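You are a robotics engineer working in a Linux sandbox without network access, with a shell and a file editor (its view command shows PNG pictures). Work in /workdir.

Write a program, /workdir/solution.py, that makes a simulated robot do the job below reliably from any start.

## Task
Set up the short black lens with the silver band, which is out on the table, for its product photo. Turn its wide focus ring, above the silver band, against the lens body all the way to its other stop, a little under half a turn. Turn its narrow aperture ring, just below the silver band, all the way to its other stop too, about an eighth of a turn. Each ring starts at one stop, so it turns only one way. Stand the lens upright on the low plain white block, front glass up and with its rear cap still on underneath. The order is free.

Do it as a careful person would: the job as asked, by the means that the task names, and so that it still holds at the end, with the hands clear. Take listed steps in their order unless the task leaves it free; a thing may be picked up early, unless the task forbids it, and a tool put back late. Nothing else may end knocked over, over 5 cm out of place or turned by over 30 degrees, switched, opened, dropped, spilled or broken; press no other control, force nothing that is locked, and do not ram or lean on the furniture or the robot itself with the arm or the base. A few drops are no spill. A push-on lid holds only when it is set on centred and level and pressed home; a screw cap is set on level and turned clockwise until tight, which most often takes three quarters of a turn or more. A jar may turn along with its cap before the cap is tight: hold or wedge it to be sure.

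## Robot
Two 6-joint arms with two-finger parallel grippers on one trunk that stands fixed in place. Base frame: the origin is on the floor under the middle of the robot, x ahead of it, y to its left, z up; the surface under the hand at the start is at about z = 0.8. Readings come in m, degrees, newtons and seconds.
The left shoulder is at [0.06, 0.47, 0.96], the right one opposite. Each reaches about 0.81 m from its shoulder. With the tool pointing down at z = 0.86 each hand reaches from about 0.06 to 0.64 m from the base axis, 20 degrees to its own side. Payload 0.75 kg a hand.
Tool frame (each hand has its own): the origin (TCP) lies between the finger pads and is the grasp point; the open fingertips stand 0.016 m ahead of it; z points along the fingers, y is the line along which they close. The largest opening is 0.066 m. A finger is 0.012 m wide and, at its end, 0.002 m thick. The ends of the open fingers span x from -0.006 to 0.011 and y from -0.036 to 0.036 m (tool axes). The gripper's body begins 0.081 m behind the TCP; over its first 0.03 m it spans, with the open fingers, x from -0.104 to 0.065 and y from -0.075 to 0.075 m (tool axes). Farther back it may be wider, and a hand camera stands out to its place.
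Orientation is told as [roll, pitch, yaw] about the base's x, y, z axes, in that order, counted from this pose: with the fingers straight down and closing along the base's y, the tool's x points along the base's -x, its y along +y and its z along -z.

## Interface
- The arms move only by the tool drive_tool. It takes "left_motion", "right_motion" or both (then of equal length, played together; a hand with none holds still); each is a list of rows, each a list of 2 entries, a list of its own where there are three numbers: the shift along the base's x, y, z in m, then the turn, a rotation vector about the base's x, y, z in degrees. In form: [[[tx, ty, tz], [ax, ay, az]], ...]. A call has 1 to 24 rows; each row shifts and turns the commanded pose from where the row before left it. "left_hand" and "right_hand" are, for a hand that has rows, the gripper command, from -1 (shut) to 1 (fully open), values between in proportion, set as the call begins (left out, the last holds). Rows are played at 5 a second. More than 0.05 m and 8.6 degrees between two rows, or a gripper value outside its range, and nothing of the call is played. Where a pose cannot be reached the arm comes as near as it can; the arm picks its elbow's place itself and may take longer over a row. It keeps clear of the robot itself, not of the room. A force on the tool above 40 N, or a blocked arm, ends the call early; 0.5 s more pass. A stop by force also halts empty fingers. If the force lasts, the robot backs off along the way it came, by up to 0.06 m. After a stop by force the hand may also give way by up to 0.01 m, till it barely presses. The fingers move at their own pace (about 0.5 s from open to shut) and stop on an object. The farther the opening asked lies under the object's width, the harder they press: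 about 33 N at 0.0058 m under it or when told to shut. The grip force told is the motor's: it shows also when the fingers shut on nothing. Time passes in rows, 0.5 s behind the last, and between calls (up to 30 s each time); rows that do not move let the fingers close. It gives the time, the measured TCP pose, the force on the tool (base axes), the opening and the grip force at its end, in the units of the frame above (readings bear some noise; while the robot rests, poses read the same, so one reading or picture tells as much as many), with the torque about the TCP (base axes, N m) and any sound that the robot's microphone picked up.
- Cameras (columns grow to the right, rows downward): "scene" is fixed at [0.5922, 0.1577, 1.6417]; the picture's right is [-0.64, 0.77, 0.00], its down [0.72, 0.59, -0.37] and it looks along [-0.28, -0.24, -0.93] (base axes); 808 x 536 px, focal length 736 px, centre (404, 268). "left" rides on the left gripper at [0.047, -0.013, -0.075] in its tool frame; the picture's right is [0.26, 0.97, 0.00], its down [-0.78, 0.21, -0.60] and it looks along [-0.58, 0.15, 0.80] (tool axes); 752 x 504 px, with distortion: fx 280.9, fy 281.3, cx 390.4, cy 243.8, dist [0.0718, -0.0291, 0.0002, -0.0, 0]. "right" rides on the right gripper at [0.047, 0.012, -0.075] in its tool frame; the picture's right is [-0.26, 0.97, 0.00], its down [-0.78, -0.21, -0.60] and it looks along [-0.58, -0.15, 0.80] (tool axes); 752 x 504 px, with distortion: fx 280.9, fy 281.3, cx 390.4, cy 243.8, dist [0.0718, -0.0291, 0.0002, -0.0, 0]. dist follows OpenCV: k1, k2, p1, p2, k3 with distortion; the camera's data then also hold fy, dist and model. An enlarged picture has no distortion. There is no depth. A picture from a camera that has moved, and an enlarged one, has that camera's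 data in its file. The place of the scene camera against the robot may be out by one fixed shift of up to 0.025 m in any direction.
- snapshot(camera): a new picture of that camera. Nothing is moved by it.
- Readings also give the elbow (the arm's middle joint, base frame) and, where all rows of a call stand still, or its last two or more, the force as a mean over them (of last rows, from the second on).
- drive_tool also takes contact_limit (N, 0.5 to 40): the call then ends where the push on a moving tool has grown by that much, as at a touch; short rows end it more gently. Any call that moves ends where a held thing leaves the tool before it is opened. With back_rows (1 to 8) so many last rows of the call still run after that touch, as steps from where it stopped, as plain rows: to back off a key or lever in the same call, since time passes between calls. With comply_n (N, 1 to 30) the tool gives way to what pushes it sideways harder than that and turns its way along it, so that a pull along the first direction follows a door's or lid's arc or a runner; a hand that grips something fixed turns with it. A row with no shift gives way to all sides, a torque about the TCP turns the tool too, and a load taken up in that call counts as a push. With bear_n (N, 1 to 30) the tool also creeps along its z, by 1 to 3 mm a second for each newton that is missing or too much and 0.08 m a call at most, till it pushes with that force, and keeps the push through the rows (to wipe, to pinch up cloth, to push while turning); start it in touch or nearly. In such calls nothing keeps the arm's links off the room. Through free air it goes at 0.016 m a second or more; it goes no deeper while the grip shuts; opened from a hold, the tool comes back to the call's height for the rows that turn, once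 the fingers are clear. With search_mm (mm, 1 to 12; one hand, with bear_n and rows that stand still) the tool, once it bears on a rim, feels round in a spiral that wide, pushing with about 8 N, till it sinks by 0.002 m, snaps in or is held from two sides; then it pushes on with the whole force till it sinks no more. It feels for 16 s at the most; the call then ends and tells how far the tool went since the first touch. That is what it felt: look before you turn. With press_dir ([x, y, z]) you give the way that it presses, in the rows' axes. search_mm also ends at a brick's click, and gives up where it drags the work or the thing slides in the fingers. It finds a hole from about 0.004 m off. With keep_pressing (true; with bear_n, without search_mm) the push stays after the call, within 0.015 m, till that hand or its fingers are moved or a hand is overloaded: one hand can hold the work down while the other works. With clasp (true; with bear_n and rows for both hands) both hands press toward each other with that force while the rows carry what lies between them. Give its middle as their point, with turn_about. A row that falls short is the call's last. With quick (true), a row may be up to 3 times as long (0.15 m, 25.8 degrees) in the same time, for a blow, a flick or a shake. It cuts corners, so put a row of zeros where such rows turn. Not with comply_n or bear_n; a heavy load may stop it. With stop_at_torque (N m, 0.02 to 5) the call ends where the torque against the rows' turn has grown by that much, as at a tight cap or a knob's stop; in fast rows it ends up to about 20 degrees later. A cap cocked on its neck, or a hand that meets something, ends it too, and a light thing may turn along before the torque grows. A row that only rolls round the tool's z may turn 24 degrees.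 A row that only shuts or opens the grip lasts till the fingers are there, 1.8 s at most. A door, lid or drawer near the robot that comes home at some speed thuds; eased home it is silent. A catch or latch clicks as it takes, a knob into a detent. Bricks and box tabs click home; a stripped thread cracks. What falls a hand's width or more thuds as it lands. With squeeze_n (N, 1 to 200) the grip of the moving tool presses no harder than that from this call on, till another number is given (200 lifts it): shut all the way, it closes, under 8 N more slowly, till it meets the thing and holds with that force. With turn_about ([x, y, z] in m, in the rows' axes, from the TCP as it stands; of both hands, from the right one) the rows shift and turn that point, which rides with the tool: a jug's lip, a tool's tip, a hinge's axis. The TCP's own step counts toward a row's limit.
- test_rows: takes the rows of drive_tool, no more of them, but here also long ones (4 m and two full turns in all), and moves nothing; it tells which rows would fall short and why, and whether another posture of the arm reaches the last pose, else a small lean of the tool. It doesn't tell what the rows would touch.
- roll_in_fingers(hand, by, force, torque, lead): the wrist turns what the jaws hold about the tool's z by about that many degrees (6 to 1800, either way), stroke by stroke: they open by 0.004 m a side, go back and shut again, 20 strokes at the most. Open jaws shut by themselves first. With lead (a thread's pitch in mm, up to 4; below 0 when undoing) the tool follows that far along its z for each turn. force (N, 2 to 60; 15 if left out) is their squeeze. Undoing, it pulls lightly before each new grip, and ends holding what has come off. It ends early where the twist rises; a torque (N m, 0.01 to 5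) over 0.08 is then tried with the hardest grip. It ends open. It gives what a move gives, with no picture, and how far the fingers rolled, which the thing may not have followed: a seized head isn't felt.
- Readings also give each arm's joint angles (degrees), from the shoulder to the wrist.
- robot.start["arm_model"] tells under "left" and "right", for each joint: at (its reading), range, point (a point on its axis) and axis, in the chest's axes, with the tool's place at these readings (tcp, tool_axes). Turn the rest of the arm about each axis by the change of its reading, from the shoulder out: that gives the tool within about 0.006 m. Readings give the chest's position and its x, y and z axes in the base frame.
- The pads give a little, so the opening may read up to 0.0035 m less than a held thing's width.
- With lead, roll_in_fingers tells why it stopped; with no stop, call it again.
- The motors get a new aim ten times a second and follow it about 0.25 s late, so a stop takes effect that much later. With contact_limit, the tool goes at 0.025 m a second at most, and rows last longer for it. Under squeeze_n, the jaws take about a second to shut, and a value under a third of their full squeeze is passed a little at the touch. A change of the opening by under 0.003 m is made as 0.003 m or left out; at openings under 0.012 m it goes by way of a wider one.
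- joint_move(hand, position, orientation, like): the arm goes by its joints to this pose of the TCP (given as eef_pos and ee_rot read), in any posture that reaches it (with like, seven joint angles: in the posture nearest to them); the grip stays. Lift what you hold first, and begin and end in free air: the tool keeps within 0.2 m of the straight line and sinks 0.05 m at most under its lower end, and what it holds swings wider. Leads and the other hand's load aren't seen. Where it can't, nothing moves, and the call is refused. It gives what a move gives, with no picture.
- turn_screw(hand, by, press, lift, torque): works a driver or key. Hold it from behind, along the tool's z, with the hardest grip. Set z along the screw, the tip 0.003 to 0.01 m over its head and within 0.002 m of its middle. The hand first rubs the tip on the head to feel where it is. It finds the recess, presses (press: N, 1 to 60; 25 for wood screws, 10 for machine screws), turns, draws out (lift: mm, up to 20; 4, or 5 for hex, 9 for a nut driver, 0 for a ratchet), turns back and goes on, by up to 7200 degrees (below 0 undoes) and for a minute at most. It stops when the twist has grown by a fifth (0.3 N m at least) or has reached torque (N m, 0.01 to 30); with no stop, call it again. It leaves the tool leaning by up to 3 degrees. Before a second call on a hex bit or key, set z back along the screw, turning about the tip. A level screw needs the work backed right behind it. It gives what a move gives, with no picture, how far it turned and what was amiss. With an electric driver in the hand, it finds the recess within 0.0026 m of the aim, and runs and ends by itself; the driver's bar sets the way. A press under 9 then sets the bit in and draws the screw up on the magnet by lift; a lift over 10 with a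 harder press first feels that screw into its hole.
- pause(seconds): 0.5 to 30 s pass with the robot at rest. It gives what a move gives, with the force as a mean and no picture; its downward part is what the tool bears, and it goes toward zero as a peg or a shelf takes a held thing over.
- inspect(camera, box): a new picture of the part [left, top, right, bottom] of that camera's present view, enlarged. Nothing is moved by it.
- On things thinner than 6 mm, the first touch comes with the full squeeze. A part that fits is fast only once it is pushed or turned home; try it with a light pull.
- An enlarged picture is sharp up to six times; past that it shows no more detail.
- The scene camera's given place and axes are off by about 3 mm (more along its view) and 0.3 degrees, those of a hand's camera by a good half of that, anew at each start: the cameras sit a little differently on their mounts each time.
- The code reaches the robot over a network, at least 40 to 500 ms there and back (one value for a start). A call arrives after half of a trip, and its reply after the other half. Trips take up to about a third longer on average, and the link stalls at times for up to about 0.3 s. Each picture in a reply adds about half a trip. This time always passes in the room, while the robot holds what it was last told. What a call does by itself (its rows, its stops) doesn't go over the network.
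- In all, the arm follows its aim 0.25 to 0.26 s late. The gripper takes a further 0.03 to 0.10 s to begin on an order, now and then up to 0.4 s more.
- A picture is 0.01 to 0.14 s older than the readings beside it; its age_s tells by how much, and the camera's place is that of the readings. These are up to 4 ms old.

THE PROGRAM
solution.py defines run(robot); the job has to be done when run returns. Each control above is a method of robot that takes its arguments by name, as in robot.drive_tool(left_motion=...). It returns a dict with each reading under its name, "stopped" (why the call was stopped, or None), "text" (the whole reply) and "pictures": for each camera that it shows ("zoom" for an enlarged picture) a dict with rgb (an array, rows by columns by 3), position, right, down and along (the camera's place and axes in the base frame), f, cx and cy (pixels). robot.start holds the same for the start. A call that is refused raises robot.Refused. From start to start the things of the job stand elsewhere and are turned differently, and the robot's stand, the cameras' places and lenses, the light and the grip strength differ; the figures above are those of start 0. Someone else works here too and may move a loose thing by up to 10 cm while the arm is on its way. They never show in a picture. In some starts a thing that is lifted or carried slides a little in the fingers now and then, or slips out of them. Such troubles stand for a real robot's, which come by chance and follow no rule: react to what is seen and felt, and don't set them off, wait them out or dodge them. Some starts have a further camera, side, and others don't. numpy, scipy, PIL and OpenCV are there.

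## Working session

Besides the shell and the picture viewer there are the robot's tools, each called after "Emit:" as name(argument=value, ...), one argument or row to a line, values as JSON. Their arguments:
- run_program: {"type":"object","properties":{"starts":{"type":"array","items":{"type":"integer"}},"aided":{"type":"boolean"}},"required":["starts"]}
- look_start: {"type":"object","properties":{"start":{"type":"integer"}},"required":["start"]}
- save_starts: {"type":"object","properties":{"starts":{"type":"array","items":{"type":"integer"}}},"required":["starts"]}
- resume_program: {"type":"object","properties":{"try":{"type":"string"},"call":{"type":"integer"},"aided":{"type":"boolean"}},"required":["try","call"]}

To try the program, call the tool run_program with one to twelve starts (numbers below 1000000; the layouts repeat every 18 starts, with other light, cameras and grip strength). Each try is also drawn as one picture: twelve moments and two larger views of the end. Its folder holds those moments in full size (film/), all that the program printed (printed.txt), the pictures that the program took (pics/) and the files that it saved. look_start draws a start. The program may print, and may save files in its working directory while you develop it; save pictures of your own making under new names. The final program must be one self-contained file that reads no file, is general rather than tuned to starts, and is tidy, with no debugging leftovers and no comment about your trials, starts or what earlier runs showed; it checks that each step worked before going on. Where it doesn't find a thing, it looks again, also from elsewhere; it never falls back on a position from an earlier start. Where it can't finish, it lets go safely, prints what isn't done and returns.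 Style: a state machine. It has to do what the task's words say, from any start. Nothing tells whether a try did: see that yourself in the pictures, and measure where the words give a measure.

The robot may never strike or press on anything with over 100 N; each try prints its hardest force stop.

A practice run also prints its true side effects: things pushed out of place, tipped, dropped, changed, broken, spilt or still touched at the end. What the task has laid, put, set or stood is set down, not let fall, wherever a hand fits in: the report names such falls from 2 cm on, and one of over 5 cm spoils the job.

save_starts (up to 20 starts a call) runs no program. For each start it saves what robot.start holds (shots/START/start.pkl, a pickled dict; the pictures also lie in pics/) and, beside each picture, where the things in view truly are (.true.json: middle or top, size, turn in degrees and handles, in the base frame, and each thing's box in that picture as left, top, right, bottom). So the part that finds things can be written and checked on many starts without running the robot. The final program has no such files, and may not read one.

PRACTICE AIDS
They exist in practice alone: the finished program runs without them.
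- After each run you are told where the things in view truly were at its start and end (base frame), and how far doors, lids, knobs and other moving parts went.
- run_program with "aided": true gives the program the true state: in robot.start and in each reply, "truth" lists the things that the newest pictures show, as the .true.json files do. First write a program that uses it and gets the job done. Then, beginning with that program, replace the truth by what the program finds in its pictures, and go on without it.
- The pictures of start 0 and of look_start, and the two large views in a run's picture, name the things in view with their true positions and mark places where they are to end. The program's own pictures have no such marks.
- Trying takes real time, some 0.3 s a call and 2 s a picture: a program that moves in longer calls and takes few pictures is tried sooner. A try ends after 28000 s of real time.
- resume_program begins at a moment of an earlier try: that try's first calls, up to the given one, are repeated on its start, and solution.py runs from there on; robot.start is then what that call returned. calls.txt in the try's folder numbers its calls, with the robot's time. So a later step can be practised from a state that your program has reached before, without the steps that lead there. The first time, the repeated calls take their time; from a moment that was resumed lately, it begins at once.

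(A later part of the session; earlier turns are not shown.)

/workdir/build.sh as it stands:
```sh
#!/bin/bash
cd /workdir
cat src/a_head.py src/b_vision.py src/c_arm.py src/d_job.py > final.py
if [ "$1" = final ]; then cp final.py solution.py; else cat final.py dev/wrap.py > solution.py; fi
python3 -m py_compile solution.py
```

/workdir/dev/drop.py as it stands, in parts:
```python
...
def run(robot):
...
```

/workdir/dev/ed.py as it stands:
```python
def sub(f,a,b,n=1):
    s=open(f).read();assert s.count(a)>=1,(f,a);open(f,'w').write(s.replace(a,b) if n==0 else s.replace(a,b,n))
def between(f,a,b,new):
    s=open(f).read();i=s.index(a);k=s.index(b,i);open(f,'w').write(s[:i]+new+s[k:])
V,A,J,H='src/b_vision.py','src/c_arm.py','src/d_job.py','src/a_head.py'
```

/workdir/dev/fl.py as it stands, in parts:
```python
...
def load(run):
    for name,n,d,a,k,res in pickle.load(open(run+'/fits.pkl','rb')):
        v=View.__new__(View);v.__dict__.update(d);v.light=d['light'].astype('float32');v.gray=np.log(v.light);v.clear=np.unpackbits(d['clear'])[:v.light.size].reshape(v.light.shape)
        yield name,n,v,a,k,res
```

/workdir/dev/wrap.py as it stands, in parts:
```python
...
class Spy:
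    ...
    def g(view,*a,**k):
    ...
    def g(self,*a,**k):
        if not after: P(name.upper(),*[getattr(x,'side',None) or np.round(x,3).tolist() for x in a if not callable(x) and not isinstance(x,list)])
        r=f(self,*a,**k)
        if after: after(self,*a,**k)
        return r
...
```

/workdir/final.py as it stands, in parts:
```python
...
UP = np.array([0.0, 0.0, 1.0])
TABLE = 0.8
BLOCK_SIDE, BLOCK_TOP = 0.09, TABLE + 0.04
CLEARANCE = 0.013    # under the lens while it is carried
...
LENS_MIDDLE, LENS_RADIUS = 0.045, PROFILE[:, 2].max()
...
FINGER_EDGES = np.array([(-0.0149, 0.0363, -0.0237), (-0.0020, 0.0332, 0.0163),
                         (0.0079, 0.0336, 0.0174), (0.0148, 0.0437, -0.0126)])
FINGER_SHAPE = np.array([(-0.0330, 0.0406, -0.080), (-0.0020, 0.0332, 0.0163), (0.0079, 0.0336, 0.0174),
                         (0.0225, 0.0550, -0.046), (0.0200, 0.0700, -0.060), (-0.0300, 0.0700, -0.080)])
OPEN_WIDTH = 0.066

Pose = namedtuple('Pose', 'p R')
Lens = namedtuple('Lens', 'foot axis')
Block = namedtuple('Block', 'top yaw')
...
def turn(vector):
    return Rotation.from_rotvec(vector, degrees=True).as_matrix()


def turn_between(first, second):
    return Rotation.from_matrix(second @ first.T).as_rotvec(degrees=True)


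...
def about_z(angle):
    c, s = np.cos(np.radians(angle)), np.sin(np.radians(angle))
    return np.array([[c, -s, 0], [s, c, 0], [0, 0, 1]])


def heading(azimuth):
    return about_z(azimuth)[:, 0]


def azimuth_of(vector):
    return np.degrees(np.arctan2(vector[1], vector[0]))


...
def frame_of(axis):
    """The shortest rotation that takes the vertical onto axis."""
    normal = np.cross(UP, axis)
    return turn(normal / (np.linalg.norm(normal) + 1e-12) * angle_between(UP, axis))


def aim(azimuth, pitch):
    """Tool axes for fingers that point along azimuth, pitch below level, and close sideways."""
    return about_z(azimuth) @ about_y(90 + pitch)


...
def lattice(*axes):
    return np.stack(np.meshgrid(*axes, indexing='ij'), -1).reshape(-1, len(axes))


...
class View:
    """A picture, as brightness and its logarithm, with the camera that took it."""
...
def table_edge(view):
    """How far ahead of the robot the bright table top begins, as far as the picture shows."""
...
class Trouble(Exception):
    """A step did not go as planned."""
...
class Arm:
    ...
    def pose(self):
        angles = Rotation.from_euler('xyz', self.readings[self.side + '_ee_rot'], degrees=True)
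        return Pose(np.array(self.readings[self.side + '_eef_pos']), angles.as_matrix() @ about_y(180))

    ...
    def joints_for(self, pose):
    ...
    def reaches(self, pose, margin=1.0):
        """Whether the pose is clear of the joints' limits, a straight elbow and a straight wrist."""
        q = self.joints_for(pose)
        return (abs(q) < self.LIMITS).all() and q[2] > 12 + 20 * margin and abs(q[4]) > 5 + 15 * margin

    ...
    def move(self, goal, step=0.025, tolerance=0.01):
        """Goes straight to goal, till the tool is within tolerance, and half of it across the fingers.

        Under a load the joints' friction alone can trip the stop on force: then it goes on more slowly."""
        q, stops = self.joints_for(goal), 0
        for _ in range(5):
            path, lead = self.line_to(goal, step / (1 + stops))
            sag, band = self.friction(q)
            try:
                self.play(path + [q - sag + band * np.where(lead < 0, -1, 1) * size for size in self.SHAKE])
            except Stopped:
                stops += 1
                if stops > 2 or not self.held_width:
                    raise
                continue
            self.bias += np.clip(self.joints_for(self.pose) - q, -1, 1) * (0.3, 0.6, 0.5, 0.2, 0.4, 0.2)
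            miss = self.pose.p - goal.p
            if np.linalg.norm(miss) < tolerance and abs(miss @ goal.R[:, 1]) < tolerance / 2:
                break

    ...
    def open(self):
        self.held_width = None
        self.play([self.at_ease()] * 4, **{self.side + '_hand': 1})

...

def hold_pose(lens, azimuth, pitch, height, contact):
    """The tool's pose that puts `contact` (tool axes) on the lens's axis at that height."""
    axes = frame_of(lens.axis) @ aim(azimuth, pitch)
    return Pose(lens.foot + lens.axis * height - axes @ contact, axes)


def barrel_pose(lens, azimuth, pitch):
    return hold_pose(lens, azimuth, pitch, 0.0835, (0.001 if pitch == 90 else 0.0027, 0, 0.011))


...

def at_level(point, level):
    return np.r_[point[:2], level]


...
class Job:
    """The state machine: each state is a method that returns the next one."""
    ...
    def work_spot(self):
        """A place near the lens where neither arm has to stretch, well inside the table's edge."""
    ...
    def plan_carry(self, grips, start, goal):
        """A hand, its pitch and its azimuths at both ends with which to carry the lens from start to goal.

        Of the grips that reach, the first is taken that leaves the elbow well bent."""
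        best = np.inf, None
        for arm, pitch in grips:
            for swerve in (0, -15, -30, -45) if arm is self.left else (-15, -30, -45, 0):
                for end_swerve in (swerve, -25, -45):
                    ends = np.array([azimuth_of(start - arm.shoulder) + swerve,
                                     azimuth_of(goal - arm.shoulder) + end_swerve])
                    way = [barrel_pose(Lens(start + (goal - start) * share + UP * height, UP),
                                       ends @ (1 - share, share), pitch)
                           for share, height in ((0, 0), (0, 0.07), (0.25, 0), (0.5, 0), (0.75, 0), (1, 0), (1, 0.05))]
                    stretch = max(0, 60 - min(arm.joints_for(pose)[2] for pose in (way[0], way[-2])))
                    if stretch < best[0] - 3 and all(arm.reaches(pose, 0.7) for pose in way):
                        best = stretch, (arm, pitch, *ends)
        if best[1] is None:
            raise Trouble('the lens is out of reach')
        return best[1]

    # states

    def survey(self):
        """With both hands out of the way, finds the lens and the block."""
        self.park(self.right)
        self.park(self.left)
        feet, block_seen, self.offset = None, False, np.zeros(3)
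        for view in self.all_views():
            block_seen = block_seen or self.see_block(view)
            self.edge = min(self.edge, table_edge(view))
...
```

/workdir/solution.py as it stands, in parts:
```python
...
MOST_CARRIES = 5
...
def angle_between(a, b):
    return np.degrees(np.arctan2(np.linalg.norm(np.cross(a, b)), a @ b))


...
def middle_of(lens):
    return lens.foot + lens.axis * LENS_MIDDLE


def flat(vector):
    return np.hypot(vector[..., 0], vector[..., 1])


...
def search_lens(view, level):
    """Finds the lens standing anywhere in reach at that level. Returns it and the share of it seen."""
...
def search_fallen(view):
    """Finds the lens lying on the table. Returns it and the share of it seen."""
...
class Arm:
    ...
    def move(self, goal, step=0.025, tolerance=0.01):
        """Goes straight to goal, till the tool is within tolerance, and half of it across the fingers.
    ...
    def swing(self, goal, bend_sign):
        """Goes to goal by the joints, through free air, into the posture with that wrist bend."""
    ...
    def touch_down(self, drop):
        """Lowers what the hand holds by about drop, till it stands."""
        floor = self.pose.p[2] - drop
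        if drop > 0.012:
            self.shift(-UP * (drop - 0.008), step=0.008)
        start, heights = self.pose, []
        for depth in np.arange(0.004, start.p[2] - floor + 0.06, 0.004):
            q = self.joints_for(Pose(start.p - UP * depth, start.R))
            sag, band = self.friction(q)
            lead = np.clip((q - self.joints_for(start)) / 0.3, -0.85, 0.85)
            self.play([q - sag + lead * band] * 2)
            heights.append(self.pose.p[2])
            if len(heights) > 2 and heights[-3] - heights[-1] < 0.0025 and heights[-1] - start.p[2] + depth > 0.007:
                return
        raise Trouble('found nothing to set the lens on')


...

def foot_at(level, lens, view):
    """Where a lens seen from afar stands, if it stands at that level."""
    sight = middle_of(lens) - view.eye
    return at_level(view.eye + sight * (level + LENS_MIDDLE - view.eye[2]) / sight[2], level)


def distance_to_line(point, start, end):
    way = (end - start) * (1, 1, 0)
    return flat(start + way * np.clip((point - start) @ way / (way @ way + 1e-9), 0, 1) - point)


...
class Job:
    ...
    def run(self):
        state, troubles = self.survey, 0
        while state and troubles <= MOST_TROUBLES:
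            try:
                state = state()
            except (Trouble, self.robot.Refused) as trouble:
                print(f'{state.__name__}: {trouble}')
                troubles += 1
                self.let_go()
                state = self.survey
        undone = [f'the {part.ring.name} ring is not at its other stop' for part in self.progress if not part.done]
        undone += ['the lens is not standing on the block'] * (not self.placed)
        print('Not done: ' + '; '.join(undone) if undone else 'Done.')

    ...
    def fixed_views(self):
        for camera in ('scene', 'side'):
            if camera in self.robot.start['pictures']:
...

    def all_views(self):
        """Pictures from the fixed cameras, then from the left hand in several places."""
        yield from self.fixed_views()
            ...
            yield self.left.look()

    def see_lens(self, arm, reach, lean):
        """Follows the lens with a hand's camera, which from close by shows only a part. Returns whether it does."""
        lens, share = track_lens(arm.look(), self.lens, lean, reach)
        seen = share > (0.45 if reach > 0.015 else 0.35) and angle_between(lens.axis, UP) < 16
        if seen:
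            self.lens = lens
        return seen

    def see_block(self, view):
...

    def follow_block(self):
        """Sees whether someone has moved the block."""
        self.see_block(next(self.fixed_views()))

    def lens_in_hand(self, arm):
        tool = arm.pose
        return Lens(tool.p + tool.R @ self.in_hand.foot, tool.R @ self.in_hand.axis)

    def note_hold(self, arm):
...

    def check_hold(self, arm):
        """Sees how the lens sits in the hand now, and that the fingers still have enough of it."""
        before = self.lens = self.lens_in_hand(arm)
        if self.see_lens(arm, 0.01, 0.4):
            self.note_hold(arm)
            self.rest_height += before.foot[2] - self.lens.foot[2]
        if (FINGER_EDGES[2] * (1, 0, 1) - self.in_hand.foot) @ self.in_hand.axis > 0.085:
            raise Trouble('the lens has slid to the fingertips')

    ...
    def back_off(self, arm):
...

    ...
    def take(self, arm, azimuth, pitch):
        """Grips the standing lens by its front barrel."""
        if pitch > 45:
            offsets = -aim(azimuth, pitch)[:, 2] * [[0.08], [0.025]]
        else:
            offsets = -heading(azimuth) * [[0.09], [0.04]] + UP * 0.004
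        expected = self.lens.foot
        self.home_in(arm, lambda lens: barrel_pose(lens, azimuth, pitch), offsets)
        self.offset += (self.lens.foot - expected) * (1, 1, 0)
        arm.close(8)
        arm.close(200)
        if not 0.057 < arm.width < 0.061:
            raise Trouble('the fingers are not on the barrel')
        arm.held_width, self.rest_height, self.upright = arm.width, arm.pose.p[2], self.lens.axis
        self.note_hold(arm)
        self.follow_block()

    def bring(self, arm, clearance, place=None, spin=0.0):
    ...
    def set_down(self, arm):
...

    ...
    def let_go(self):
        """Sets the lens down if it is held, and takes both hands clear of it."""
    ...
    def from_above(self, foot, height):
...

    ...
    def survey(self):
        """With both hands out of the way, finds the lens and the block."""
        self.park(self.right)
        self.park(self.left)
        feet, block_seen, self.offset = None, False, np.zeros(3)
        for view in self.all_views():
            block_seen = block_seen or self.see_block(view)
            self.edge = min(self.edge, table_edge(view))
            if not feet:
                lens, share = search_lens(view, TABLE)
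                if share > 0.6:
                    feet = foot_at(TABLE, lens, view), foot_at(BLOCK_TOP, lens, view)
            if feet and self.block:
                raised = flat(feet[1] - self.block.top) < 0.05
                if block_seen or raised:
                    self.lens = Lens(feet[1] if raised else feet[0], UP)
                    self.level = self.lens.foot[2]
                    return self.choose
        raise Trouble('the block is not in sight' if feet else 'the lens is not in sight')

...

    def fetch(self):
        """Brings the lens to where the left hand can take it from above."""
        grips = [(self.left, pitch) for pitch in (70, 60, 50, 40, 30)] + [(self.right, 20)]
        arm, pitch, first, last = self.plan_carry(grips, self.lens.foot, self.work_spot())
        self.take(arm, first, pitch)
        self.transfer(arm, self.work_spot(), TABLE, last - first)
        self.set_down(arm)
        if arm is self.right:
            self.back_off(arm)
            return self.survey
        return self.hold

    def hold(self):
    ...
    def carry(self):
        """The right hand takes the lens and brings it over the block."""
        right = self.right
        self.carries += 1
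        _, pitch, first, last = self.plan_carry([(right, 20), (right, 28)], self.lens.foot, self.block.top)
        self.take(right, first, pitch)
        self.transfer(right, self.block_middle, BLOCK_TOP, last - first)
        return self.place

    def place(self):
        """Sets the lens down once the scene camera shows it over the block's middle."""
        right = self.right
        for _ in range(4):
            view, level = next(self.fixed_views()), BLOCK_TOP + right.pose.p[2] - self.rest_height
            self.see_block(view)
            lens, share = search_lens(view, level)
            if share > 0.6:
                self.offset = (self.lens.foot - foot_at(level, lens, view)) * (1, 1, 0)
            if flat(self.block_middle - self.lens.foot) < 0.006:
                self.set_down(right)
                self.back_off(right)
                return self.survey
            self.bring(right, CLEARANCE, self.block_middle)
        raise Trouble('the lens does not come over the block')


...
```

```bash
cd /workdir; python3 - <<'E'
exec(open('dev/ed.py').read())
sub(H,"OPEN_WIDTH = 0.066\n","""OPEN_WIDTH = 0.066
BODY_X, BODY_Y, BODY_Z = (-0.104, 0.065), (-0.075, 0.075), (-0.14, -0.081)   # the gripper's body (tool axes)
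""")
sub(J,'''    # states
''','''    def headroom(self, points):
        """How far the lowest of the points lies above the table or the block."""
        aside = abs((points - self.block_middle) @ about_z(self.block.yaw))[:, :2].max(1)
        return (points[:, 2] - np.where(aside < BLOCK_SIDE / 2 + 0.012, BLOCK_TOP, TABLE)).min()

    def way_upright(self, grip, end_axes, spot):
        """The tool's poses that take the fallen lens from its grip to just above the spot, low all the way."""
        rim = np.array([heading(angle) * LENS_RADIUS for angle in range(0, 360, 30)])
        hull = np.vstack([rim + UP * height for height in (0, LENS_MIDDLE, 2 * LENS_MIDDLE)])
        hull = (self.lens.foot + hull @ frame_of(self.lens.axis).T - grip.p) @ grip.R
        spin, way = turn_between(grip.R, end_axes), []
        for share in np.linspace(0, 1, 5):
            place, axes = grip.p + (spot - grip.p) * share, turn(spin * share) @ grip.R
            room = self.headroom(place + np.vstack([hull, HAND]) @ axes.T)
            way.append(Pose(place + UP * (CLEARANCE + 0.005 - room), axes))
        return way

    def plan_stand_up(self):
        """The left hand's grip on the fallen lens, as azimuth and pitch against it, and its way from there."""
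        left, spot, choices = self.left, self.work_spot(), []
        for azimuth, pitch in lattice(range(0, 360, 10), (20, 30, 40, 120, 130, 140, 150)):
            grip = barrel_pose(self.lens, azimuth, pitch)
            before = Pose(grip.p - grip.R[:, 2] * 0.08 + UP * 0.04, grip.R)
            if self.headroom(grip.p + HAND @ grip.R.T) < 0.015 or not left.reaches(grip, 0.5):
                continue
            for end in range(0, 360, 20):
                way = self.way_upright(grip, aim(end, pitch), spot)
                poses = [before, grip] + way + [Pose(way[-1].p + UP * 0.05, way[-1].R)]
                joints = np.array([left.joints_for(pose) for pose in poses])
                strides = abs(np.diff(joints, axis=0))
                if all(left.reaches(pose, 0.5) for pose in poses) and strides.max() < 60:
                    cost = max(0, 60 - joints[1:, 2].min()) + strides.sum() / 30 + 30 * abs(grip.R[2, 1])
                    choices.append((cost, azimuth, pitch, way))
        if not choices:
            raise Trouble('the fallen lens is out of reach')
        return min(choices, key=lambda choice: choice[0])[1:]

    # states
''')
sub(J,'''def hold_pose(''','''HAND = np.vstack([FINGER_SHAPE, FINGER_SHAPE * (1, -1, 1), FINGER_EDGES, FINGER_EDGES * (1, -1, 1),
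                  lattice(np.linspace(*BODY_X, 6), np.linspace(*BODY_Y, 5), BODY_Z)])


def hold_pose(''')
E
./build.sh; cat > dev/f2.py <<'E'
exec(open('final.py').read())
import pickle,json,glob,time,sys
np.set_printoptions(precision=3,suppress=True,linewidth=200)
class R: pass
rng=np.random.default_rng(1);n=ok=0
for s in range(18):
    r=R();r.start=pickle.load(open(f'shots/{s}/start.pkl','rb'));j=Job(r);T={}
    for f in glob.glob(f'shots/{s}/pics/*.true.json'):
        for t in json.load(open(f))['things']: T[t['name']]=t
    j.right.bend_sign=-1
    j.lens=Lens(np.array(T['fixed telephoto lens']['centre'])-[0,0,.048],UP);j.block=Block(np.array(T['low display block']['centre'])+[0,0,.02],T['low display block']['yaw']);j.edge=table_edge(View(r.start['pictures']['scene']))
    spot=j.work_spot()
    for k in range(3):
        if k<2:
            az=azimuth_of(spot-j.block.top)+rng.uniform(-45,45);mid=at_level(j.block.top+heading(az)*rng.uniform(.105,.13),.8333);az+=rng.uniform(-25,25)
        else: az=rng.uniform(0,360);mid=spot+heading(az)*.07+UP*.0333
        j.lens=Lens(mid-heading(az)*.045,heading(az));t0=time.time();n+=1
        try:
            a,p,way=j.plan_stand_up();g=barrel_pose(j.lens,a,p);ok+=1
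            o=f'pitch {p} phi {np.degrees(np.arcsin(g.R[2,1])):.0f} q {np.round(j.left.joints_for(g)[2:])} -> {np.round(j.left.joints_for(way[-1])[2:])} z {[round(w.p[2]*1e3) for w in way]}'
        except Trouble as t: o=str(t)
        print(s,k,mid[:2],round(az),o,'%.1fs'%(time.time()-t0))
print(ok,n)
E
python3 dev/f2.py
```

```text
0 0 [0.449 0.038] 100 pitch 20 phi -0 q [  71.  -17.   48. -131.] -> [  91.   88.   62. -130.] z [879, 887, 908, 916, 908] 2.1s
0 1 [ 0.405 -0.032] 153 pitch 30 phi -3 q [ 70.  31.  43. 123.] -> [ 77. -66.  70. 118.] z [859, 887, 909, 918, 909] 2.2s
0 2 [0.453 0.038] 298 the fallen lens is out of reach 0.8s
1 0 [ 0.491 -0.009] 90 pitch 130 phi 0 q [ 64. -62.  46.  97.] -> [81. 47. 52. 90.] z [860, 887, 909, 917, 908] 1.3s
1 1 [ 0.442 -0.049] 136 pitch 150 phi -4 q [ 66.   4.  33. -15.] -> [ 90. -78.  55. -61.] z [861, 885, 905, 913, 905] 1.3s
1 2 [0.427 0.022] 284 the fallen lens is out of reach 0.6s
2 0 [0.464 0.009] 66 pitch 150 phi 16 q [ 61. -36.  48. 102.] -> [72. 64. 75. 62.] z [862, 890, 909, 914, 905] 1.4s
2 1 [0.446 0.003] 81 pitch 120 phi 1 q [ 74. -78.  54. 121.] -> [73. 32. 59. 99.] z [899, 910, 909, 918, 910] 1.5s
2 2 [0.41 0.02] 270 the fallen lens is out of reach 0.9s
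3 0 [0.469 0.044] 114 pitch 20 phi -4 q [  74.   -5.   41. -154.] -> [  94.   91.   60. -132.] z [861, 885, 907, 916, 908] 1.7s
3 1 [ 0.362 -0.015] 154 pitch 20 phi -4 q [ 71.  20.  51. 129.] -> [ 79. -77.  74. 125.] z [861, 887, 909, 917, 908] 1.6s
3 2 [0.398 0.159] 100 pitch 20 phi 0 q [ 101.  -25.   39. -114.] -> [  96.   93.   59. -133.] z [860, 887, 908, 916, 908] 1.5s
4 0 [0.501 0.139] 114 pitch 20 phi -4 q [  83.  -13.   39. -135.] -> [  96.   95.   57. -133.] z [861, 885, 907, 916, 908] 1.1s
4 1 [0.513 0.134] 123 pitch 20 phi -3 q [  81.   -9.   39. -149.] -> [  96.   95.   57. -133.] z [869, 884, 906, 916, 908] 1.1s
4 2 [0.377 0.064] 221 pitch 20 phi 9 q [67. 25. 63. 61.] -> [ 67. -69.  85. 122.] z [860, 891, 911, 917, 908] 1.4s
5 0 [ 0.434 -0.085] 158 pitch 130 phi -2 q [ 64.  63.  37. -93.] -> [ 82. -47.  51. -90.] z [893, 886, 908, 917, 908] 2.1s
5 1 [ 0.485 -0.031] 123 pitch 30 phi -3 q [  64.   -4.   34. -167.] -> [  89.   76.   56. -118.] z [899, 883, 906, 917, 909] 2.2s
5 2 [0.452 0.034] 307 the fallen lens is out of reach 1.2s
6 0 [0.446 0.019] 144 pitch 20 phi -4 q [ 71.  14.  45. 154.] -> [ 91. -88.  63. 130.] z [861, 885, 906, 916, 908] 2.2s
6 1 [0.455 0.032] 132 pitch 150 phi 2 q [83.  7. 25. -6.] -> [90. 78. 54. 60.] z [861, 883, 904, 913, 905] 1.9s
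6 2 [0.462 0.156] 53 pitch 20 phi -3 q [ 64. -22.  68. -69.] -> [  80.   76.   75. -126.] z [860, 891, 911, 917, 908] 1.9s
7 0 [ 0.468 -0.055] 163 pitch 120 phi 3 q [  66.   82.   44. -108.] -> [ 72. -32.  60. -99.] z [858, 886, 908, 918, 910] 1.0s
7 1 [0.568 0.007] 77 pitch 130 phi 17 q [ 37. -56.  57. 110.] -> [56. 40. 81. 73.] z [859, 891, 911, 917, 908] 0.5s
7 2 [0.501 0.144] 29 pitch 20 phi -19 q [ 48. -29.  72. -40.] -> [ 64. -69.  86. 121.] z [860, 881, 903, 914, 908] 0.4s
8 0 [0.375 0.003] 154 pitch 20 phi -4 q [ 74.  21.  49. 130.] -> [ 79. -77.  74. 125.] z [870, 888, 909, 917, 908] 1.9s
8 1 [0.443 0.025] 76 pitch 120 phi -4 q [ 69. -71.  63. 115.] -> [ 76.  32.  55. 104.] z [874, 888, 910, 918, 910] 1.6s
8 2 [0.377 0.044] 232 pitch 20 phi 18 q [61. 29. 64. 45.] -> [ 72. -72.  81. 123.] z [860, 891, 911, 917, 908] 1.1s
9 0 [0.413 0.029] 131 pitch 150 phi 1 q [90.  5. 22. -7.] -> [ 90. -78.  55. -61.] z [862, 883, 904, 913, 905] 1.2s
9 1 [0.499 0.071] 111 pitch 20 phi -1 q [  70.  -13.   46. -140.] -> [  94.   91.   60. -132.] z [860, 885, 907, 916, 908] 1.9s
9 2 [0.488 0.084] 347 the fallen lens is out of reach 1.3s
10 0 [0.45  0.124] 120 pitch 20 phi -0 q [  92.  -13.   35. -148.] -> [ 101.   91.   62. -136.] z [901, 898, 906, 916, 908] 1.8s
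10 1 [0.402 0.107] 101 pitch 20 phi -1 q [  95.  -20.   37. -126.] -> [  96.   87.   65. -133.] z [860, 887, 908, 916, 908] 2.0s
10 2 [0.348 0.048] 242 pitch 20 phi 18 q [58. 28. 71. 35.] -> [  60.   61.   99. -125.] z [860, 879, 902, 914, 908] 1.2s
11 0 [ 0.412 -0.025] 181 pitch 120 phi 1 q [  61.   69.   65. -113.] -> [  76.  -32.   54. -105.] z [883, 887, 910, 918, 910] 1.9s
11 1 [0.448 0.01 ] 152 pitch 20 phi -2 q [ 66.  15.  49. 144.] -> [ 91. -88.  63. 130.] z [885, 885, 908, 916, 908] 2.1s
11 2 [0.437 0.168] 76 pitch 20 phi 4 q [ 80. -24.  60. -90.] -> [  80.   76.   75. -126.] z [860, 890, 911, 917, 908] 1.7s
12 0 [0.398 0.022] 161 pitch 20 phi -1 q [ 75.  19.  47. 127.] -> [ 92. -89.  62. 130.] z [889, 887, 908, 917, 908] 1.7s
12 1 [0.496 0.074] 76 pitch 120 phi 6 q [ 64. -69.  67. 124.] -> [68. 32. 67. 90.] z [898, 902, 911, 918, 910] 1.7s
12 2 [0.395 0.035] 249 pitch 20 phi 21 q [42. 30. 77. 34.] -> [  51.   64.   98. -119.] z [860, 880, 903, 914, 908] 0.8s
13 0 [0.534 0.001] 64 the fallen lens is out of reach 0.7s
13 1 [0.519 0.001] 76 pitch 130 phi 16 q [ 54. -61.  51. 117.] -> [81. 47. 52. 90.] z [875, 889, 910, 917, 908] 1.2s
13 2 [0.373 0.048] 228 pitch 20 phi 12 q [60. 25. 67. 53.] -> [ 72. -72.  81. 123.] z [860, 891, 911, 917, 908] 1.1s
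14 0 [0.516 0.011] 124 pitch 150 phi 4 q [66. -6. 33. 18.] -> [93. 81. 51. 59.] z [862, 884, 905, 913, 905] 1.0s
14 1 [0.505 0.009] 127 pitch 150 phi -3 q [ 67. -13.  34.  18.] -> [ 87. -74.  59. -61.] z [862, 882, 904, 913, 905] 1.0s
14 2 [0.446 0.035] 292 the fallen lens is out of reach 0.4s
15 0 [0.482 0.03 ] 84 pitch 120 phi 4 q [ 72. -77.  55. 123.] -> [ 76.  32.  55. 104.] z [859, 888, 909, 918, 910] 1.4s
15 1 [ 0.397 -0.045] 146 pitch 20 phi 4 q [ 65.   7.  45. 149.] -> [ 95. -92.  60. 132.] z [897, 885, 907, 916, 908] 1.4s
15 2 [0.483 0.131] 26 pitch 20 phi -16 q [ 46. -27.  75. -42.] -> [  55.   65.   95. -120.] z [860, 891, 911, 917, 908] 0.8s
16 0 [ 0.504 -0.028] 99 pitch 130 phi -1 q [ 64. -63.  38.  90.] -> [81. 47. 52. 90.] z [860, 887, 908, 917, 908] 1.4s
16 1 [ 0.527 -0.04 ] 73 pitch 130 phi 13 q [ 32. -54.  60. 103.] -> [52. 39. 87. 69.] z [859, 890, 911, 917, 908] 0.9s
16 2 [0.374 0.03 ] 239 pitch 20 phi 21 q [53. 30. 69. 37.] -> [  72.   72.   80. -123.] z [860, 882, 904, 915, 908] 0.9s
17 0 [ 0.514 -0.001] 143 pitch 140 phi 3 q [ 73.  29.  21. -36.] -> [ 84. -61.  56. -73.] z [861, 885, 906, 915, 907] 0.9s
17 1 [ 0.485 -0.041] 147 pitch 140 phi -3 q [ 68.  31.  25. -48.] -> [ 84. -61.  56. -73.] z [861, 885, 907, 915, 907] 1.1s
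17 2 [0.373 0.152] 132 pitch 20 phi 8 q [ 111.  -21.   28. -157.] -> [  98.   94.   58. -134.] z [860, 882, 904, 916, 908] 0.9s
47 54
```

```bash
cd /workdir; python3 - <<'E'
exec(open('dev/ed.py').read())
between(J,"    def plan_stand_up","    # states",'''    def plan_stand_up(self, arm):
        """A grip on the fallen lens, as azimuth and pitch against it, and the way from there; None if there is none."""
        spot, best = self.work_spot(), (np.inf, None)
        for azimuth, pitch in lattice(range(0, 360, 10), (20, 30, 40, 120, 130, 140, 150)):
            grip = barrel_pose(self.lens, azimuth, pitch)
            if self.headroom(grip.p + HAND @ grip.R.T) < 0.015 or not arm.reaches(grip, 0.5):
                continue
            for end in range(0, 360, 20):
                way = self.way_upright(grip, aim(end, pitch), spot)
                poses = [drawn_back(grip), grip] + way + [Pose(way[-1].p + UP * 0.05, way[-1].R)]
                joints = np.array([arm.joints_for(pose) for pose in poses])
                strides = abs(np.diff(joints, axis=0))
                cost = max(0, 60 - joints[1:, 2].min()) + strides.sum() / 30 + 30 * abs(grip.R[2, 1])
                if cost < best[0] and strides.max() < 60 and all(arm.reaches(pose, 0.5) for pose in poses):
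                    best = cost, (azimuth, pitch, way)
        return best[1]

''')
sub(J,'''def at_level(''','''def drawn_back(pose):
    return Pose(pose.p - pose.R[:, 2] * 0.08 + UP * 0.04, pose.R)


def at_level(''')
s=open('dev/f2.py').read()
s=s.replace("j.right.bend_sign=-1\n","j.right.bend_sign=-1\n").replace("""            a,p,way=j.plan_stand_up();""","""            arm=j.left;pl=j.plan_stand_up(arm)
            if not pl:
                arm=j.right;ws=j.work_spot();j.work_spot=lambda:ws;arm.bend_sign=1;pl=j.plan_stand_up(arm);arm.bend_sign=-1;del j.work_spot
                if not pl: raise Trouble('none')
            else: ok+=1;continue
            a,p,way=pl;""").replace("j.left.joints_for","arm.joints_for").replace("range(3)","range(5)")
open('dev/f2.py','w').write(s)
E
./build.sh; python3 dev/f2.py
```

```text
0 2 [0.453 0.038] 298 pitch 140 phi -12 q [  45. -136.  -60.   76.] -> [ 61. 137. -26.  55.] z [861, 887, 908, 915, 907] 2.8s
2 2 [0.478 0.073] 346 none 3.0s
2 3 [0.399 0.021] 261 pitch 20 phi -1 q [  68. -165.  -48.  -40.] -> [ 78.  59. -28. -47.] z [860, 881, 904, 915, 908] 2.9s
3 2 [0.422 0.021] 280 pitch 30 phi 10 q [  71. -149.  -39.  -79.] -> [ 73.  94. -21. -81.] z [899, 884, 907, 917, 909] 2.3s
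3 4 [0.471 0.055] 330 none 1.9s
4 4 [0.467 0.051] 302 none 0.6s
5 2 [0.426 0.022] 283 pitch 30 phi 7 q [  63. -148.  -48.  -81.] -> [ 73.  94. -21. -81.] z [859, 885, 907, 917, 909] 2.6s
5 4 [0.433 0.024] 289 pitch 30 phi 11 q [  62. -147.  -47.  -89.] -> [ 73.  94. -21. -81.] z [859, 886, 907, 917, 909] 2.5s
6 3 [0.49  0.103] 3 none 2.4s
7 2 [0.508 0.094] 347 none 1.2s
8 2 [0.452 0.038] 298 none 1.9s
8 3 [0.473 0.054] 319 none 1.8s
12 2 [0.397 0.034] 251 pitch 30 phi -1 q [  78. -158.  -31.  -36.] -> [ 73.  94. -21. -81.] z [859, 878, 903, 916, 909] 1.9s
14 2 [0.489 0.088] 350 none 1.0s
14 3 [0.431 0.031] 279 pitch 30 phi 11 q [  67. -150.  -39.  -77.] -> [ 64. 104. -21. -93.] z [859, 884, 907, 917, 909] 1.4s
14 4 [0.438 0.032] 285 pitch 30 phi 15 q [  65. -148.  -39.  -86.] -> [ 64. 104. -21. -93.] z [858, 885, 907, 917, 909] 1.4s
16 2 [0.478 0.075] 347 none 1.9s
17 2 [0.458 0.041] 303 pitch 30 phi 17 q [  43. -146.  -57. -102.] -> [ 50. 113. -45. -91.] z [859, 889, 909, 917, 909] 1.3s
17 4 [0.489 0.089] 351 none 1.1s
80 90
```

```bash
cd /workdir; python3 - <<'E'
exec(open('dev/ed.py').read())
between(J,"    def plan_stand_up","    # states",'''    def plan_stand_up(self):
        """The left hand's grip on the fallen lens, as azimuth and pitch against it, and its way from there."""
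        left, spot, best = self.left, self.work_spot(), (np.inf, None)
        for azimuth, pitch in lattice(range(0, 360, 10), (20, 30, 40, 120, 130, 140, 150)):
            grip = barrel_pose(self.lens, azimuth, pitch)
            if self.headroom(grip.p + HAND @ grip.R.T) < 0.015 or not left.reaches(grip, 0.5):
                continue
            for end in range(0, 360, 20):
                way = self.way_upright(grip, aim(end, pitch), spot)
                poses = [drawn_back(grip), grip] + way + [Pose(way[-1].p + UP * 0.05, way[-1].R)]
                joints = np.array([left.joints_for(pose) for pose in poses])
                strides = abs(np.diff(joints, axis=0))
                cost = max(0, 60 - joints[1:, 2].min()) + strides.sum() / 30 + 30 * abs(grip.R[2, 1])
                if cost < best[0] and strides.max() < 60 and all(left.reaches(pose, 0.5) for pose in poses):
                    best = cost, (azimuth, pitch, way)
        if best[1] is None:
            raise Trouble('the fallen lens is out of reach')
        return best[1]

''')
sub(H,'''def flat(vector)''','''def has_fallen(lens):
    return lens.axis[2] < 0.7


def flat(vector)''')
between(J,"def foot_at(","def distance_to_line",'''def resting(lens, view, level):
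    """Where a lens seen from afar is, if it stands or lies at that level."""
    axis, height = (heading(azimuth_of(lens.axis)), LENS_RADIUS) if has_fallen(lens) else (UP, LENS_MIDDLE)
    sight = middle_of(lens) - view.eye
    return Lens(view.eye + sight * (level + height - view.eye[2]) / sight[2] - axis * LENS_MIDDLE, axis)


''')
sub(J,"""        seen = share > (0.45 if reach > 0.015 else 0.35) and angle_between(lens.axis, UP) < 16
""","""        askew = abs(angle_between(lens.axis, UP) - 90 * has_fallen(lens))
        seen = share > (0.45 if reach > 0.015 else 0.35) and askew < 16
""")
between(J,"    def follow_block(","    def lens_in_hand",'''    def look_over(self, level=None):
        """Sees whether someone has moved the block, and how it lies to the held lens, if that is at a known level."""
        view = next(self.fixed_views())
        self.see_block(view)
        if level:
            lens, share = search_lens(view, level)
            if share > 0.7:
                self.offset = (self.lens.foot - resting(lens, view, level).foot) * (1, 1, 0)

''')
sub(J,'''        """Grips the standing lens by its front barrel."""
        if pitch > 45:
            offsets = -aim(azimuth, pitch)[:, 2] * [[0.08], [0.025]]
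        else:
            offsets = -heading(azimuth) * [[0.09], [0.04]] + UP * 0.004
''','''        """Grips the lens by its front barrel."""
        from_the_side = pitch < 45 and not has_fallen(self.lens)
        if from_the_side:
            offsets = -heading(azimuth) * [[0.09], [0.04]] + UP * 0.004
        else:
            offsets = -barrel_pose(self.lens, azimuth, pitch).R[:, 2] * [[0.08], [0.025]]
''')
sub(J,'''        self.note_hold(arm)
        self.follow_block()
''','''        self.note_hold(arm)
        self.look_over(self.level if from_the_side else None)
''')
sub(J,"        self.follow_block()\n","        self.look_over()\n")
between(J,"        feet, block_seen, self.offset","    def fetch",'''        found, block_seen = None, False
        for view in self.all_views():
            block_seen = block_seen or self.see_block(view)
            self.edge = min(self.edge, table_edge(view))
            if not found:
                lens, share = search_lens(view, TABLE)
                if share < 0.75:
                    lens, share = max((lens, share), search_fallen(view), key=lambda fit: fit[1])
                if share > 0.6:
                    found = {level: resting(lens, view, level) for level in (TABLE, BLOCK_TOP)}
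            if found and self.block:
                self.level = BLOCK_TOP if flat(middle_of(found[BLOCK_TOP]) - self.block.top) < 0.05 else TABLE
                if block_seen or self.level == BLOCK_TOP:
                    self.lens = Lens(found[self.level].foot + self.offset, found[self.level].axis)
                    return self.choose
        raise Trouble('the block is not in sight' if found else 'the lens is not in sight')

    def choose(self):
        foot = self.lens.foot
        if has_fallen(self.lens):
            return self.stand_up
        if self.next_ring:
            return self.hold if self.left.joints_for(self.from_above(foot, self.level + 0.035))[2] > 50 else self.fetch
        self.placed = self.level == BLOCK_TOP and flat(foot - self.block_middle) < 0.013
        if self.placed or self.carries == MOST_CARRIES:
            return None
        return self.carry if flat(foot - self.right.shoulder) < 0.705 or self.level == BLOCK_TOP else self.fetch

    def stand_up(self):
        """The left hand takes the fallen lens and tips it upright over the work spot."""
        left = self.left
        azimuth, pitch, way = self.plan_stand_up()
        grip = barrel_pose(self.lens, azimuth, pitch)
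        left.swing(drawn_back(grip), 1)
        self.take(left, azimuth, pitch)
        shift = left.pose.p - grip.p
        for pose in way:
            left.move(Pose(pose.p + shift, pose.R), step=0.008)
            self.rest_height = left.pose.p[2] - CLEARANCE
        self.check_hold(left)
        self.set_down(left)
        return self.survey

''')
sub(J,"""            self.back_off(arm)
            return self.survey
        return self.hold
""","""            self.back_off(arm)
        return self.hold if self.next_ring and arm is self.left else self.survey
""")
sub(J,"""            view, level = next(self.fixed_views()), BLOCK_TOP + right.pose.p[2] - self.rest_height
            self.see_block(view)
            lens, share = search_lens(view, level)
            if share > 0.6:
                self.offset = (self.lens.foot - foot_at(level, lens, view)) * (1, 1, 0)
""","""            self.look_over(BLOCK_TOP + right.pose.p[2] - self.rest_height)
""")
sub(J,"self.lens.foot, self.block.top)\n        self.take(right","self.lens.foot, self.block_middle)\n        self.take(right")
sub(J,"""                self.let_go()
                state = self.survey
""","""                self.let_go()
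                state, self.offset = self.survey, np.zeros(3)
""")
sub(A,"""            if len(heights) > 2 and heights[-3] - heights[-1] < 0.0025 and heights[-1] - start.p[2] + depth > 0.007:
                return
""","""            stalled = len(heights) > 2 and heights[-3] - heights[-1] < 0.0025
            if stalled and heights[-1] - start.p[2] + depth > 0.007 and self.readings[self.side + '_force'][2] > 5:
                return
""")
E
cat > dev/after1.py <<'E'
def AFTER(j, spy):
    for part in j.progress: part.done = True
    j.offset = np.zeros(3)
    j.run()
E
./build.sh; cat dev/drop.py dev/after1.py >> solution.py; python3 -m py_compile solution.py
```

```text
(no output)
```

Emit:
run_program(
  starts=[0,1,2,3,5,6],
  aided=true,
)

```text
start 0: the program ran to its end; ended at 232 s after 84 calls; force stops 3, the hardest at 40 N; side effects: rear cap tipped; picture: runs/018_start0/film.png
truly, at the start (base frame, m): focus ring middle [0.49, 0.09, 0.857], turned to 0.0 degrees (shut 0.0, open 150.0); fixed telephoto aperture ring middle [0.49, 0.09, 0.818], turned to 0.0 degrees (shut 0.0, open 45.0); rear lens cap middle [0.49, 0.09, 0.806], turned -90.0 degrees; low display block middle [0.509, -0.076, 0.82], turned -120.0 degrees; fixed telephoto lens middle [0.49, 0.09, 0.848], turned -90.0 degrees; zip pull middle [0.662, 0.32, 0.86], turned -169.0 degrees
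truly, at the end (base frame, m): focus ring middle [0.574, 0.023, 0.833], turned to 3.9 degrees (shut 0.0, open 150.0); fixed telephoto aperture ring middle [0.555, -0.01, 0.833], turned to 0.0 degrees (shut 0.0, open 45.0); rear lens cap middle [0.548, -0.021, 0.833], turned -30.0 degrees; low display block middle [0.509, -0.076, 0.82], turned -120.0 degrees; fixed telephoto lens middle [0.57, 0.016, 0.833], turned -30.0 degrees; fifty-five millimetre lens cap middle [0.65, -0.42, 0.802], turned -90.0 degrees; zip pull middle [0.662, 0.32, 0.86], turned -169.0 degrees
truly, parts that move: focus ring turns from 0 (shut) to 150 (open) degrees: 0 at the start, 0 to 4.4 on the way, 3.9 at the end; fixed telephoto aperture ring turns from 0 (shut) to 45 (open) degrees: 0 at the start, 0 to 0 on the way, 0 at the end
dropped:  cap[0.511, -0.003, 0.833] y-30.0 t90 foc 0.0 ap 0.0 [0.532, 0.033, 0.833] block [0.509, -0.076, 0.82]
stand_up: stopped in row 4 (left hand): the force on the tool passed its limit at 40 N (the readings are from after the stop); the commanded pose is now the measured one
stand_up: the fallen lens is out of reach
stand_up: the fallen lens is out of reach
stand_up: the fallen lens is out of reach
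stand_up: the fallen lens is out of reach
stand_up: the fallen lens is out of reach
stand_up: the fallen lens is out of reach
Not done: the lens is not standing on the block

start 1: the program ran to its end; ended at 223 s after 103 calls; force stops 0; side effects: none; picture: runs/018_start1/film.png
truly, at the start (base frame, m): focus ring middle [0.49, 0.04, 0.857], turned to 0.0 degrees (shut 0.0, open 150.0); fixed telephoto aperture ring middle [0.49, 0.04, 0.818], turned to 0.0 degrees (shut 0.0, open 45.0); rear lens cap middle [0.49, 0.04, 0.806], turned -90.0 degrees; low display block middle [0.539, -0.118, 0.82], turned 30.0 degrees; fixed telephoto lens middle [0.49, 0.04, 0.848], turned -90.0 degrees; zip pull middle [0.662, 0.27, 0.86], turned -169.0 degrees
truly, at the end (base frame, m): focus ring middle [0.542, -0.118, 0.897], turned to 0.2 degrees (shut 0.0, open 150.0); fixed telephoto aperture ring middle [0.542, -0.118, 0.858], turned to 0.0 degrees (shut 0.0, open 45.0); low display block middle [0.539, -0.118, 0.82], turned 30.0 degrees; fixed telephoto lens middle [0.542, -0.118, 0.888], turned 108.0 degrees; fifty-five millimetre lens cap middle [0.65, -0.47, 0.802], turned -90.0 degrees; zip pull middle [0.662, 0.27, 0.86], turned -169.0 degrees
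truly, parts that move: focus ring turns from 0 (shut) to 150 (open) degrees: 0 at the start, 0 to 0.5 on the way, 0.2 at the end; fixed telephoto aperture ring turns from 0 (shut) to 45 (open) degrees: 0 at the start, 0 to 0.2 on the way, 0 at the end; battery door turns from 0 (shut) to 110 (open) degrees: 0 at the start, 0 to 0 on the way, 0 at the end
dropped:  cap[0.522, -0.061, 0.833] y-154.0 t90 foc 0.5 ap 0.2 [0.503, -0.024, 0.833] block [0.539, -0.118, 0.82]
Done.

start 2: the program ran to its end; ended at 211 s after 104 calls; force stops 0; side effects: none; picture: runs/018_start2/film.png
truly, at the start (base frame, m): focus ring middle [0.44, 0.09, 0.857], turned to 0.0 degrees (shut 0.0, open 150.0); fixed telephoto aperture ring middle [0.44, 0.09, 0.818], turned to 0.0 degrees (shut 0.0, open 45.0); rear lens cap middle [0.44, 0.09, 0.806], turned -90.0 degrees; low display block middle [0.452, -0.107, 0.82], turned 59.0 degrees; fixed telephoto lens middle [0.44, 0.09, 0.848], turned -90.0 degrees; zip pull middle [0.612, 0.32, 0.86], turned -169.0 degrees; zip pull middle [0.69, 0.26, 0.849], turned -91.0 degrees; zip pull middle [0.741, 0.294, 1.031], turned -84.0 degrees
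truly, at the end (base frame, m): focus ring middle [0.455, -0.104, 0.897], turned to 0.0 degrees (shut 0.0, open 150.0); fixed telephoto aperture ring middle [0.455, -0.104, 0.858], turned to 0.0 degrees (shut 0.0, open 45.0); rear lens cap middle [0.455, -0.104, 0.846], turned 143.0 degrees; low display block middle [0.452, -0.107, 0.82], turned 59.0 degrees; fixed telephoto lens middle [0.455, -0.104, 0.888], turned 143.0 degrees; fifty-five millimetre lens cap middle [0.6, -0.42, 0.802], turned -90.0 degrees; memory card middle [0.736, -0.273, 0.801], turned -100.0 degrees
truly, parts that move: focus ring turns from 0 (shut) to 150 (open) degrees: 0 at the start, 0 to 0.1 on the way, 0 at the end; fixed telephoto aperture ring turns from 0 (shut) to 45 (open) degrees: 0 at the start, 0 to 0 on the way, 0 at the end
dropped:  cap[0.335, -0.177, 0.833] y56.0 t90 foc 0.0 ap 0.0 [0.3, -0.154, 0.833] block [0.452, -0.107, 0.82]
Done.

start 3: the program ran to its end; ended at 213 s after 96 calls; force stops 0; side effects: none; picture: runs/018_start3/film.png
truly, at the start (base frame, m): focus ring middle [0.44, 0.09, 0.857], turned to 0.0 degrees (shut 0.0, open 150.0); fixed telephoto aperture ring middle [0.44, 0.09, 0.818], turned to 0.0 degrees (shut 0.0, open 45.0); rear lens cap middle [0.44, 0.09, 0.806], turned -90.0 degrees; low display block middle [0.47, -0.073, 0.82], turned -96.0 degrees; fixed telephoto lens middle [0.44, 0.09, 0.848], turned -90.0 degrees; zip pull middle [0.612, 0.32, 0.86], turned -169.0 degrees
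truly, at the end (base frame, m): focus ring middle [0.47, -0.076, 0.897], turned to 0.0 degrees (shut 0.0, open 150.0); fixed telephoto aperture ring middle [0.47, -0.076, 0.858], turned to 0.0 degrees (shut 0.0, open 45.0); rear lens cap middle [0.47, -0.076, 0.846], turned 158.0 degrees; low display block middle [0.47, -0.073, 0.82], turned -96.0 degrees; fixed telephoto lens middle [0.47, -0.076, 0.888], turned 158.0 degrees; fifty-five millimetre lens cap middle [0.6, -0.42, 0.802], turned -90.0 degrees; zip pull middle [0.612, 0.32, 0.86], turned -169.0 degrees; memory card middle [0.736, -0.273, 0.801], turned -100.0 degrees; camera battery middle [0.756, -0.176, 0.806], turned -82.0 degrees
truly, parts that move: focus ring turns from 0 (shut) to 150 (open) degrees: 0 at the start, 0 to 0.1 on the way, 0 at the end; fixed telephoto aperture ring turns from 0 (shut) to 45 (open) degrees: 0 at the start, 0 to 0 on the way, 0 at the end
dropped:  cap[0.474, -0.01, 0.833] y175.0 t90 foc 0.1 ap 0.0 [0.478, 0.032, 0.833] block [0.47, -0.073, 0.82]
Done.

start 5: the program ran to its end; ended at 253 s after 126 calls; force stops 0; side effects: none; picture: runs/018_start5/film.png
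truly, at the start (base frame, m): focus ring middle [0.49, 0.04, 0.857], turned to 0.0 degrees (shut 0.0, open 150.0); fixed telephoto aperture ring middle [0.49, 0.04, 0.818], turned to 0.0 degrees (shut 0.0, open 45.0); rear lens cap middle [0.49, 0.04, 0.806], turned -90.0 degrees; low display block middle [0.531, -0.127, 0.82], turned -100.0 degrees; fixed telephoto lens middle [0.49, 0.04, 0.848], turned -90.0 degrees
truly, at the end (base frame, m): focus ring middle [0.537, -0.125, 0.897], turned to 0.2 degrees (shut 0.0, open 150.0); fixed telephoto aperture ring middle [0.537, -0.125, 0.858], turned to 0.0 degrees (shut 0.0, open 45.0); low display block middle [0.533, -0.129, 0.82], turned -101.0 degrees; fixed telephoto lens middle [0.537, -0.125, 0.888], turned -101.0 degrees; zip pull middle [0.662, 0.27, 0.86], turned -169.0 degrees
truly, parts that move: focus ring turns from 0 (shut) to 150 (open) degrees: 0 at the start, 0 to 0.5 on the way, 0.2 at the end; fixed telephoto aperture ring turns from 0 (shut) to 45 (open) degrees: 0 at the start, 0 to 0.1 on the way, 0 at the end; battery door turns from 0 (shut) to 110 (open) degrees: 0 at the start, 0 to 0 on the way, 0 at the end; flash head turns from 0 (shut) to 90 (open) degrees: 0 at the start, 0 to 0 on the way, 0 at the end; zoom ring turns from 0 (shut) to 70 (open) degrees: 0 at the start, 0 to 0 on the way, 0 at the end
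dropped:  cap[0.489, -0.07, 0.833] y-124.0 t90 foc 0.0 ap 0.0 [0.454, -0.046, 0.833] block [0.533, -0.129, 0.82]
Done.

start 6: the program ran to its end; ended at 310 s after 147 calls; force stops 0; side effects: none; picture: runs/018_start6/film.png
truly, at the start (base frame, m): focus ring middle [0.49, 0.09, 0.857], turned to 0.0 degrees (shut 0.0, open 150.0); fixed telephoto aperture ring middle [0.49, 0.09, 0.818], turned to 0.0 degrees (shut 0.0, open 45.0); rear lens cap middle [0.49, 0.09, 0.806], turned -90.0 degrees; low display block middle [0.514, -0.07, 0.82], turned 38.0 degrees; fixed telephoto lens middle [0.49, 0.09, 0.848], turned -90.0 degrees; zip pull middle [0.662, 0.32, 0.86], turned -169.0 degrees
truly, at the end (base frame, m): focus ring middle [0.514, -0.074, 0.897], turned to 4.8 degrees (shut 0.0, open 150.0); fixed telephoto aperture ring middle [0.514, -0.074, 0.858], turned to 0.0 degrees (shut 0.0, open 45.0); rear lens cap middle [0.514, -0.074, 0.846], turned -176.0 degrees; low display block middle [0.513, -0.071, 0.82], turned 39.0 degrees; fixed telephoto lens middle [0.514, -0.074, 0.888], turned -176.0 degrees; fifty-five millimetre lens cap middle [0.65, -0.42, 0.802], turned -90.0 degrees; zip pull middle [0.662, 0.32, 0.86], turned -169.0 degrees
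truly, parts that move: focus ring turns from 0 (shut) to 150 (open) degrees: 0 at the start, 0 to 5.1 on the way, 4.8 at the end; fixed telephoto aperture ring turns from 0 (shut) to 45 (open) degrees: 0 at the start, 0 to 0.1 on the way, 0 at the end
dropped:  cap[0.486, 0.034, 0.833] y143.0 t90 foc 0.0 ap 0.0 [0.511, 0.068, 0.833] block [0.513, -0.071, 0.82]
stand_up: the lens has left the left hand
Done.
```

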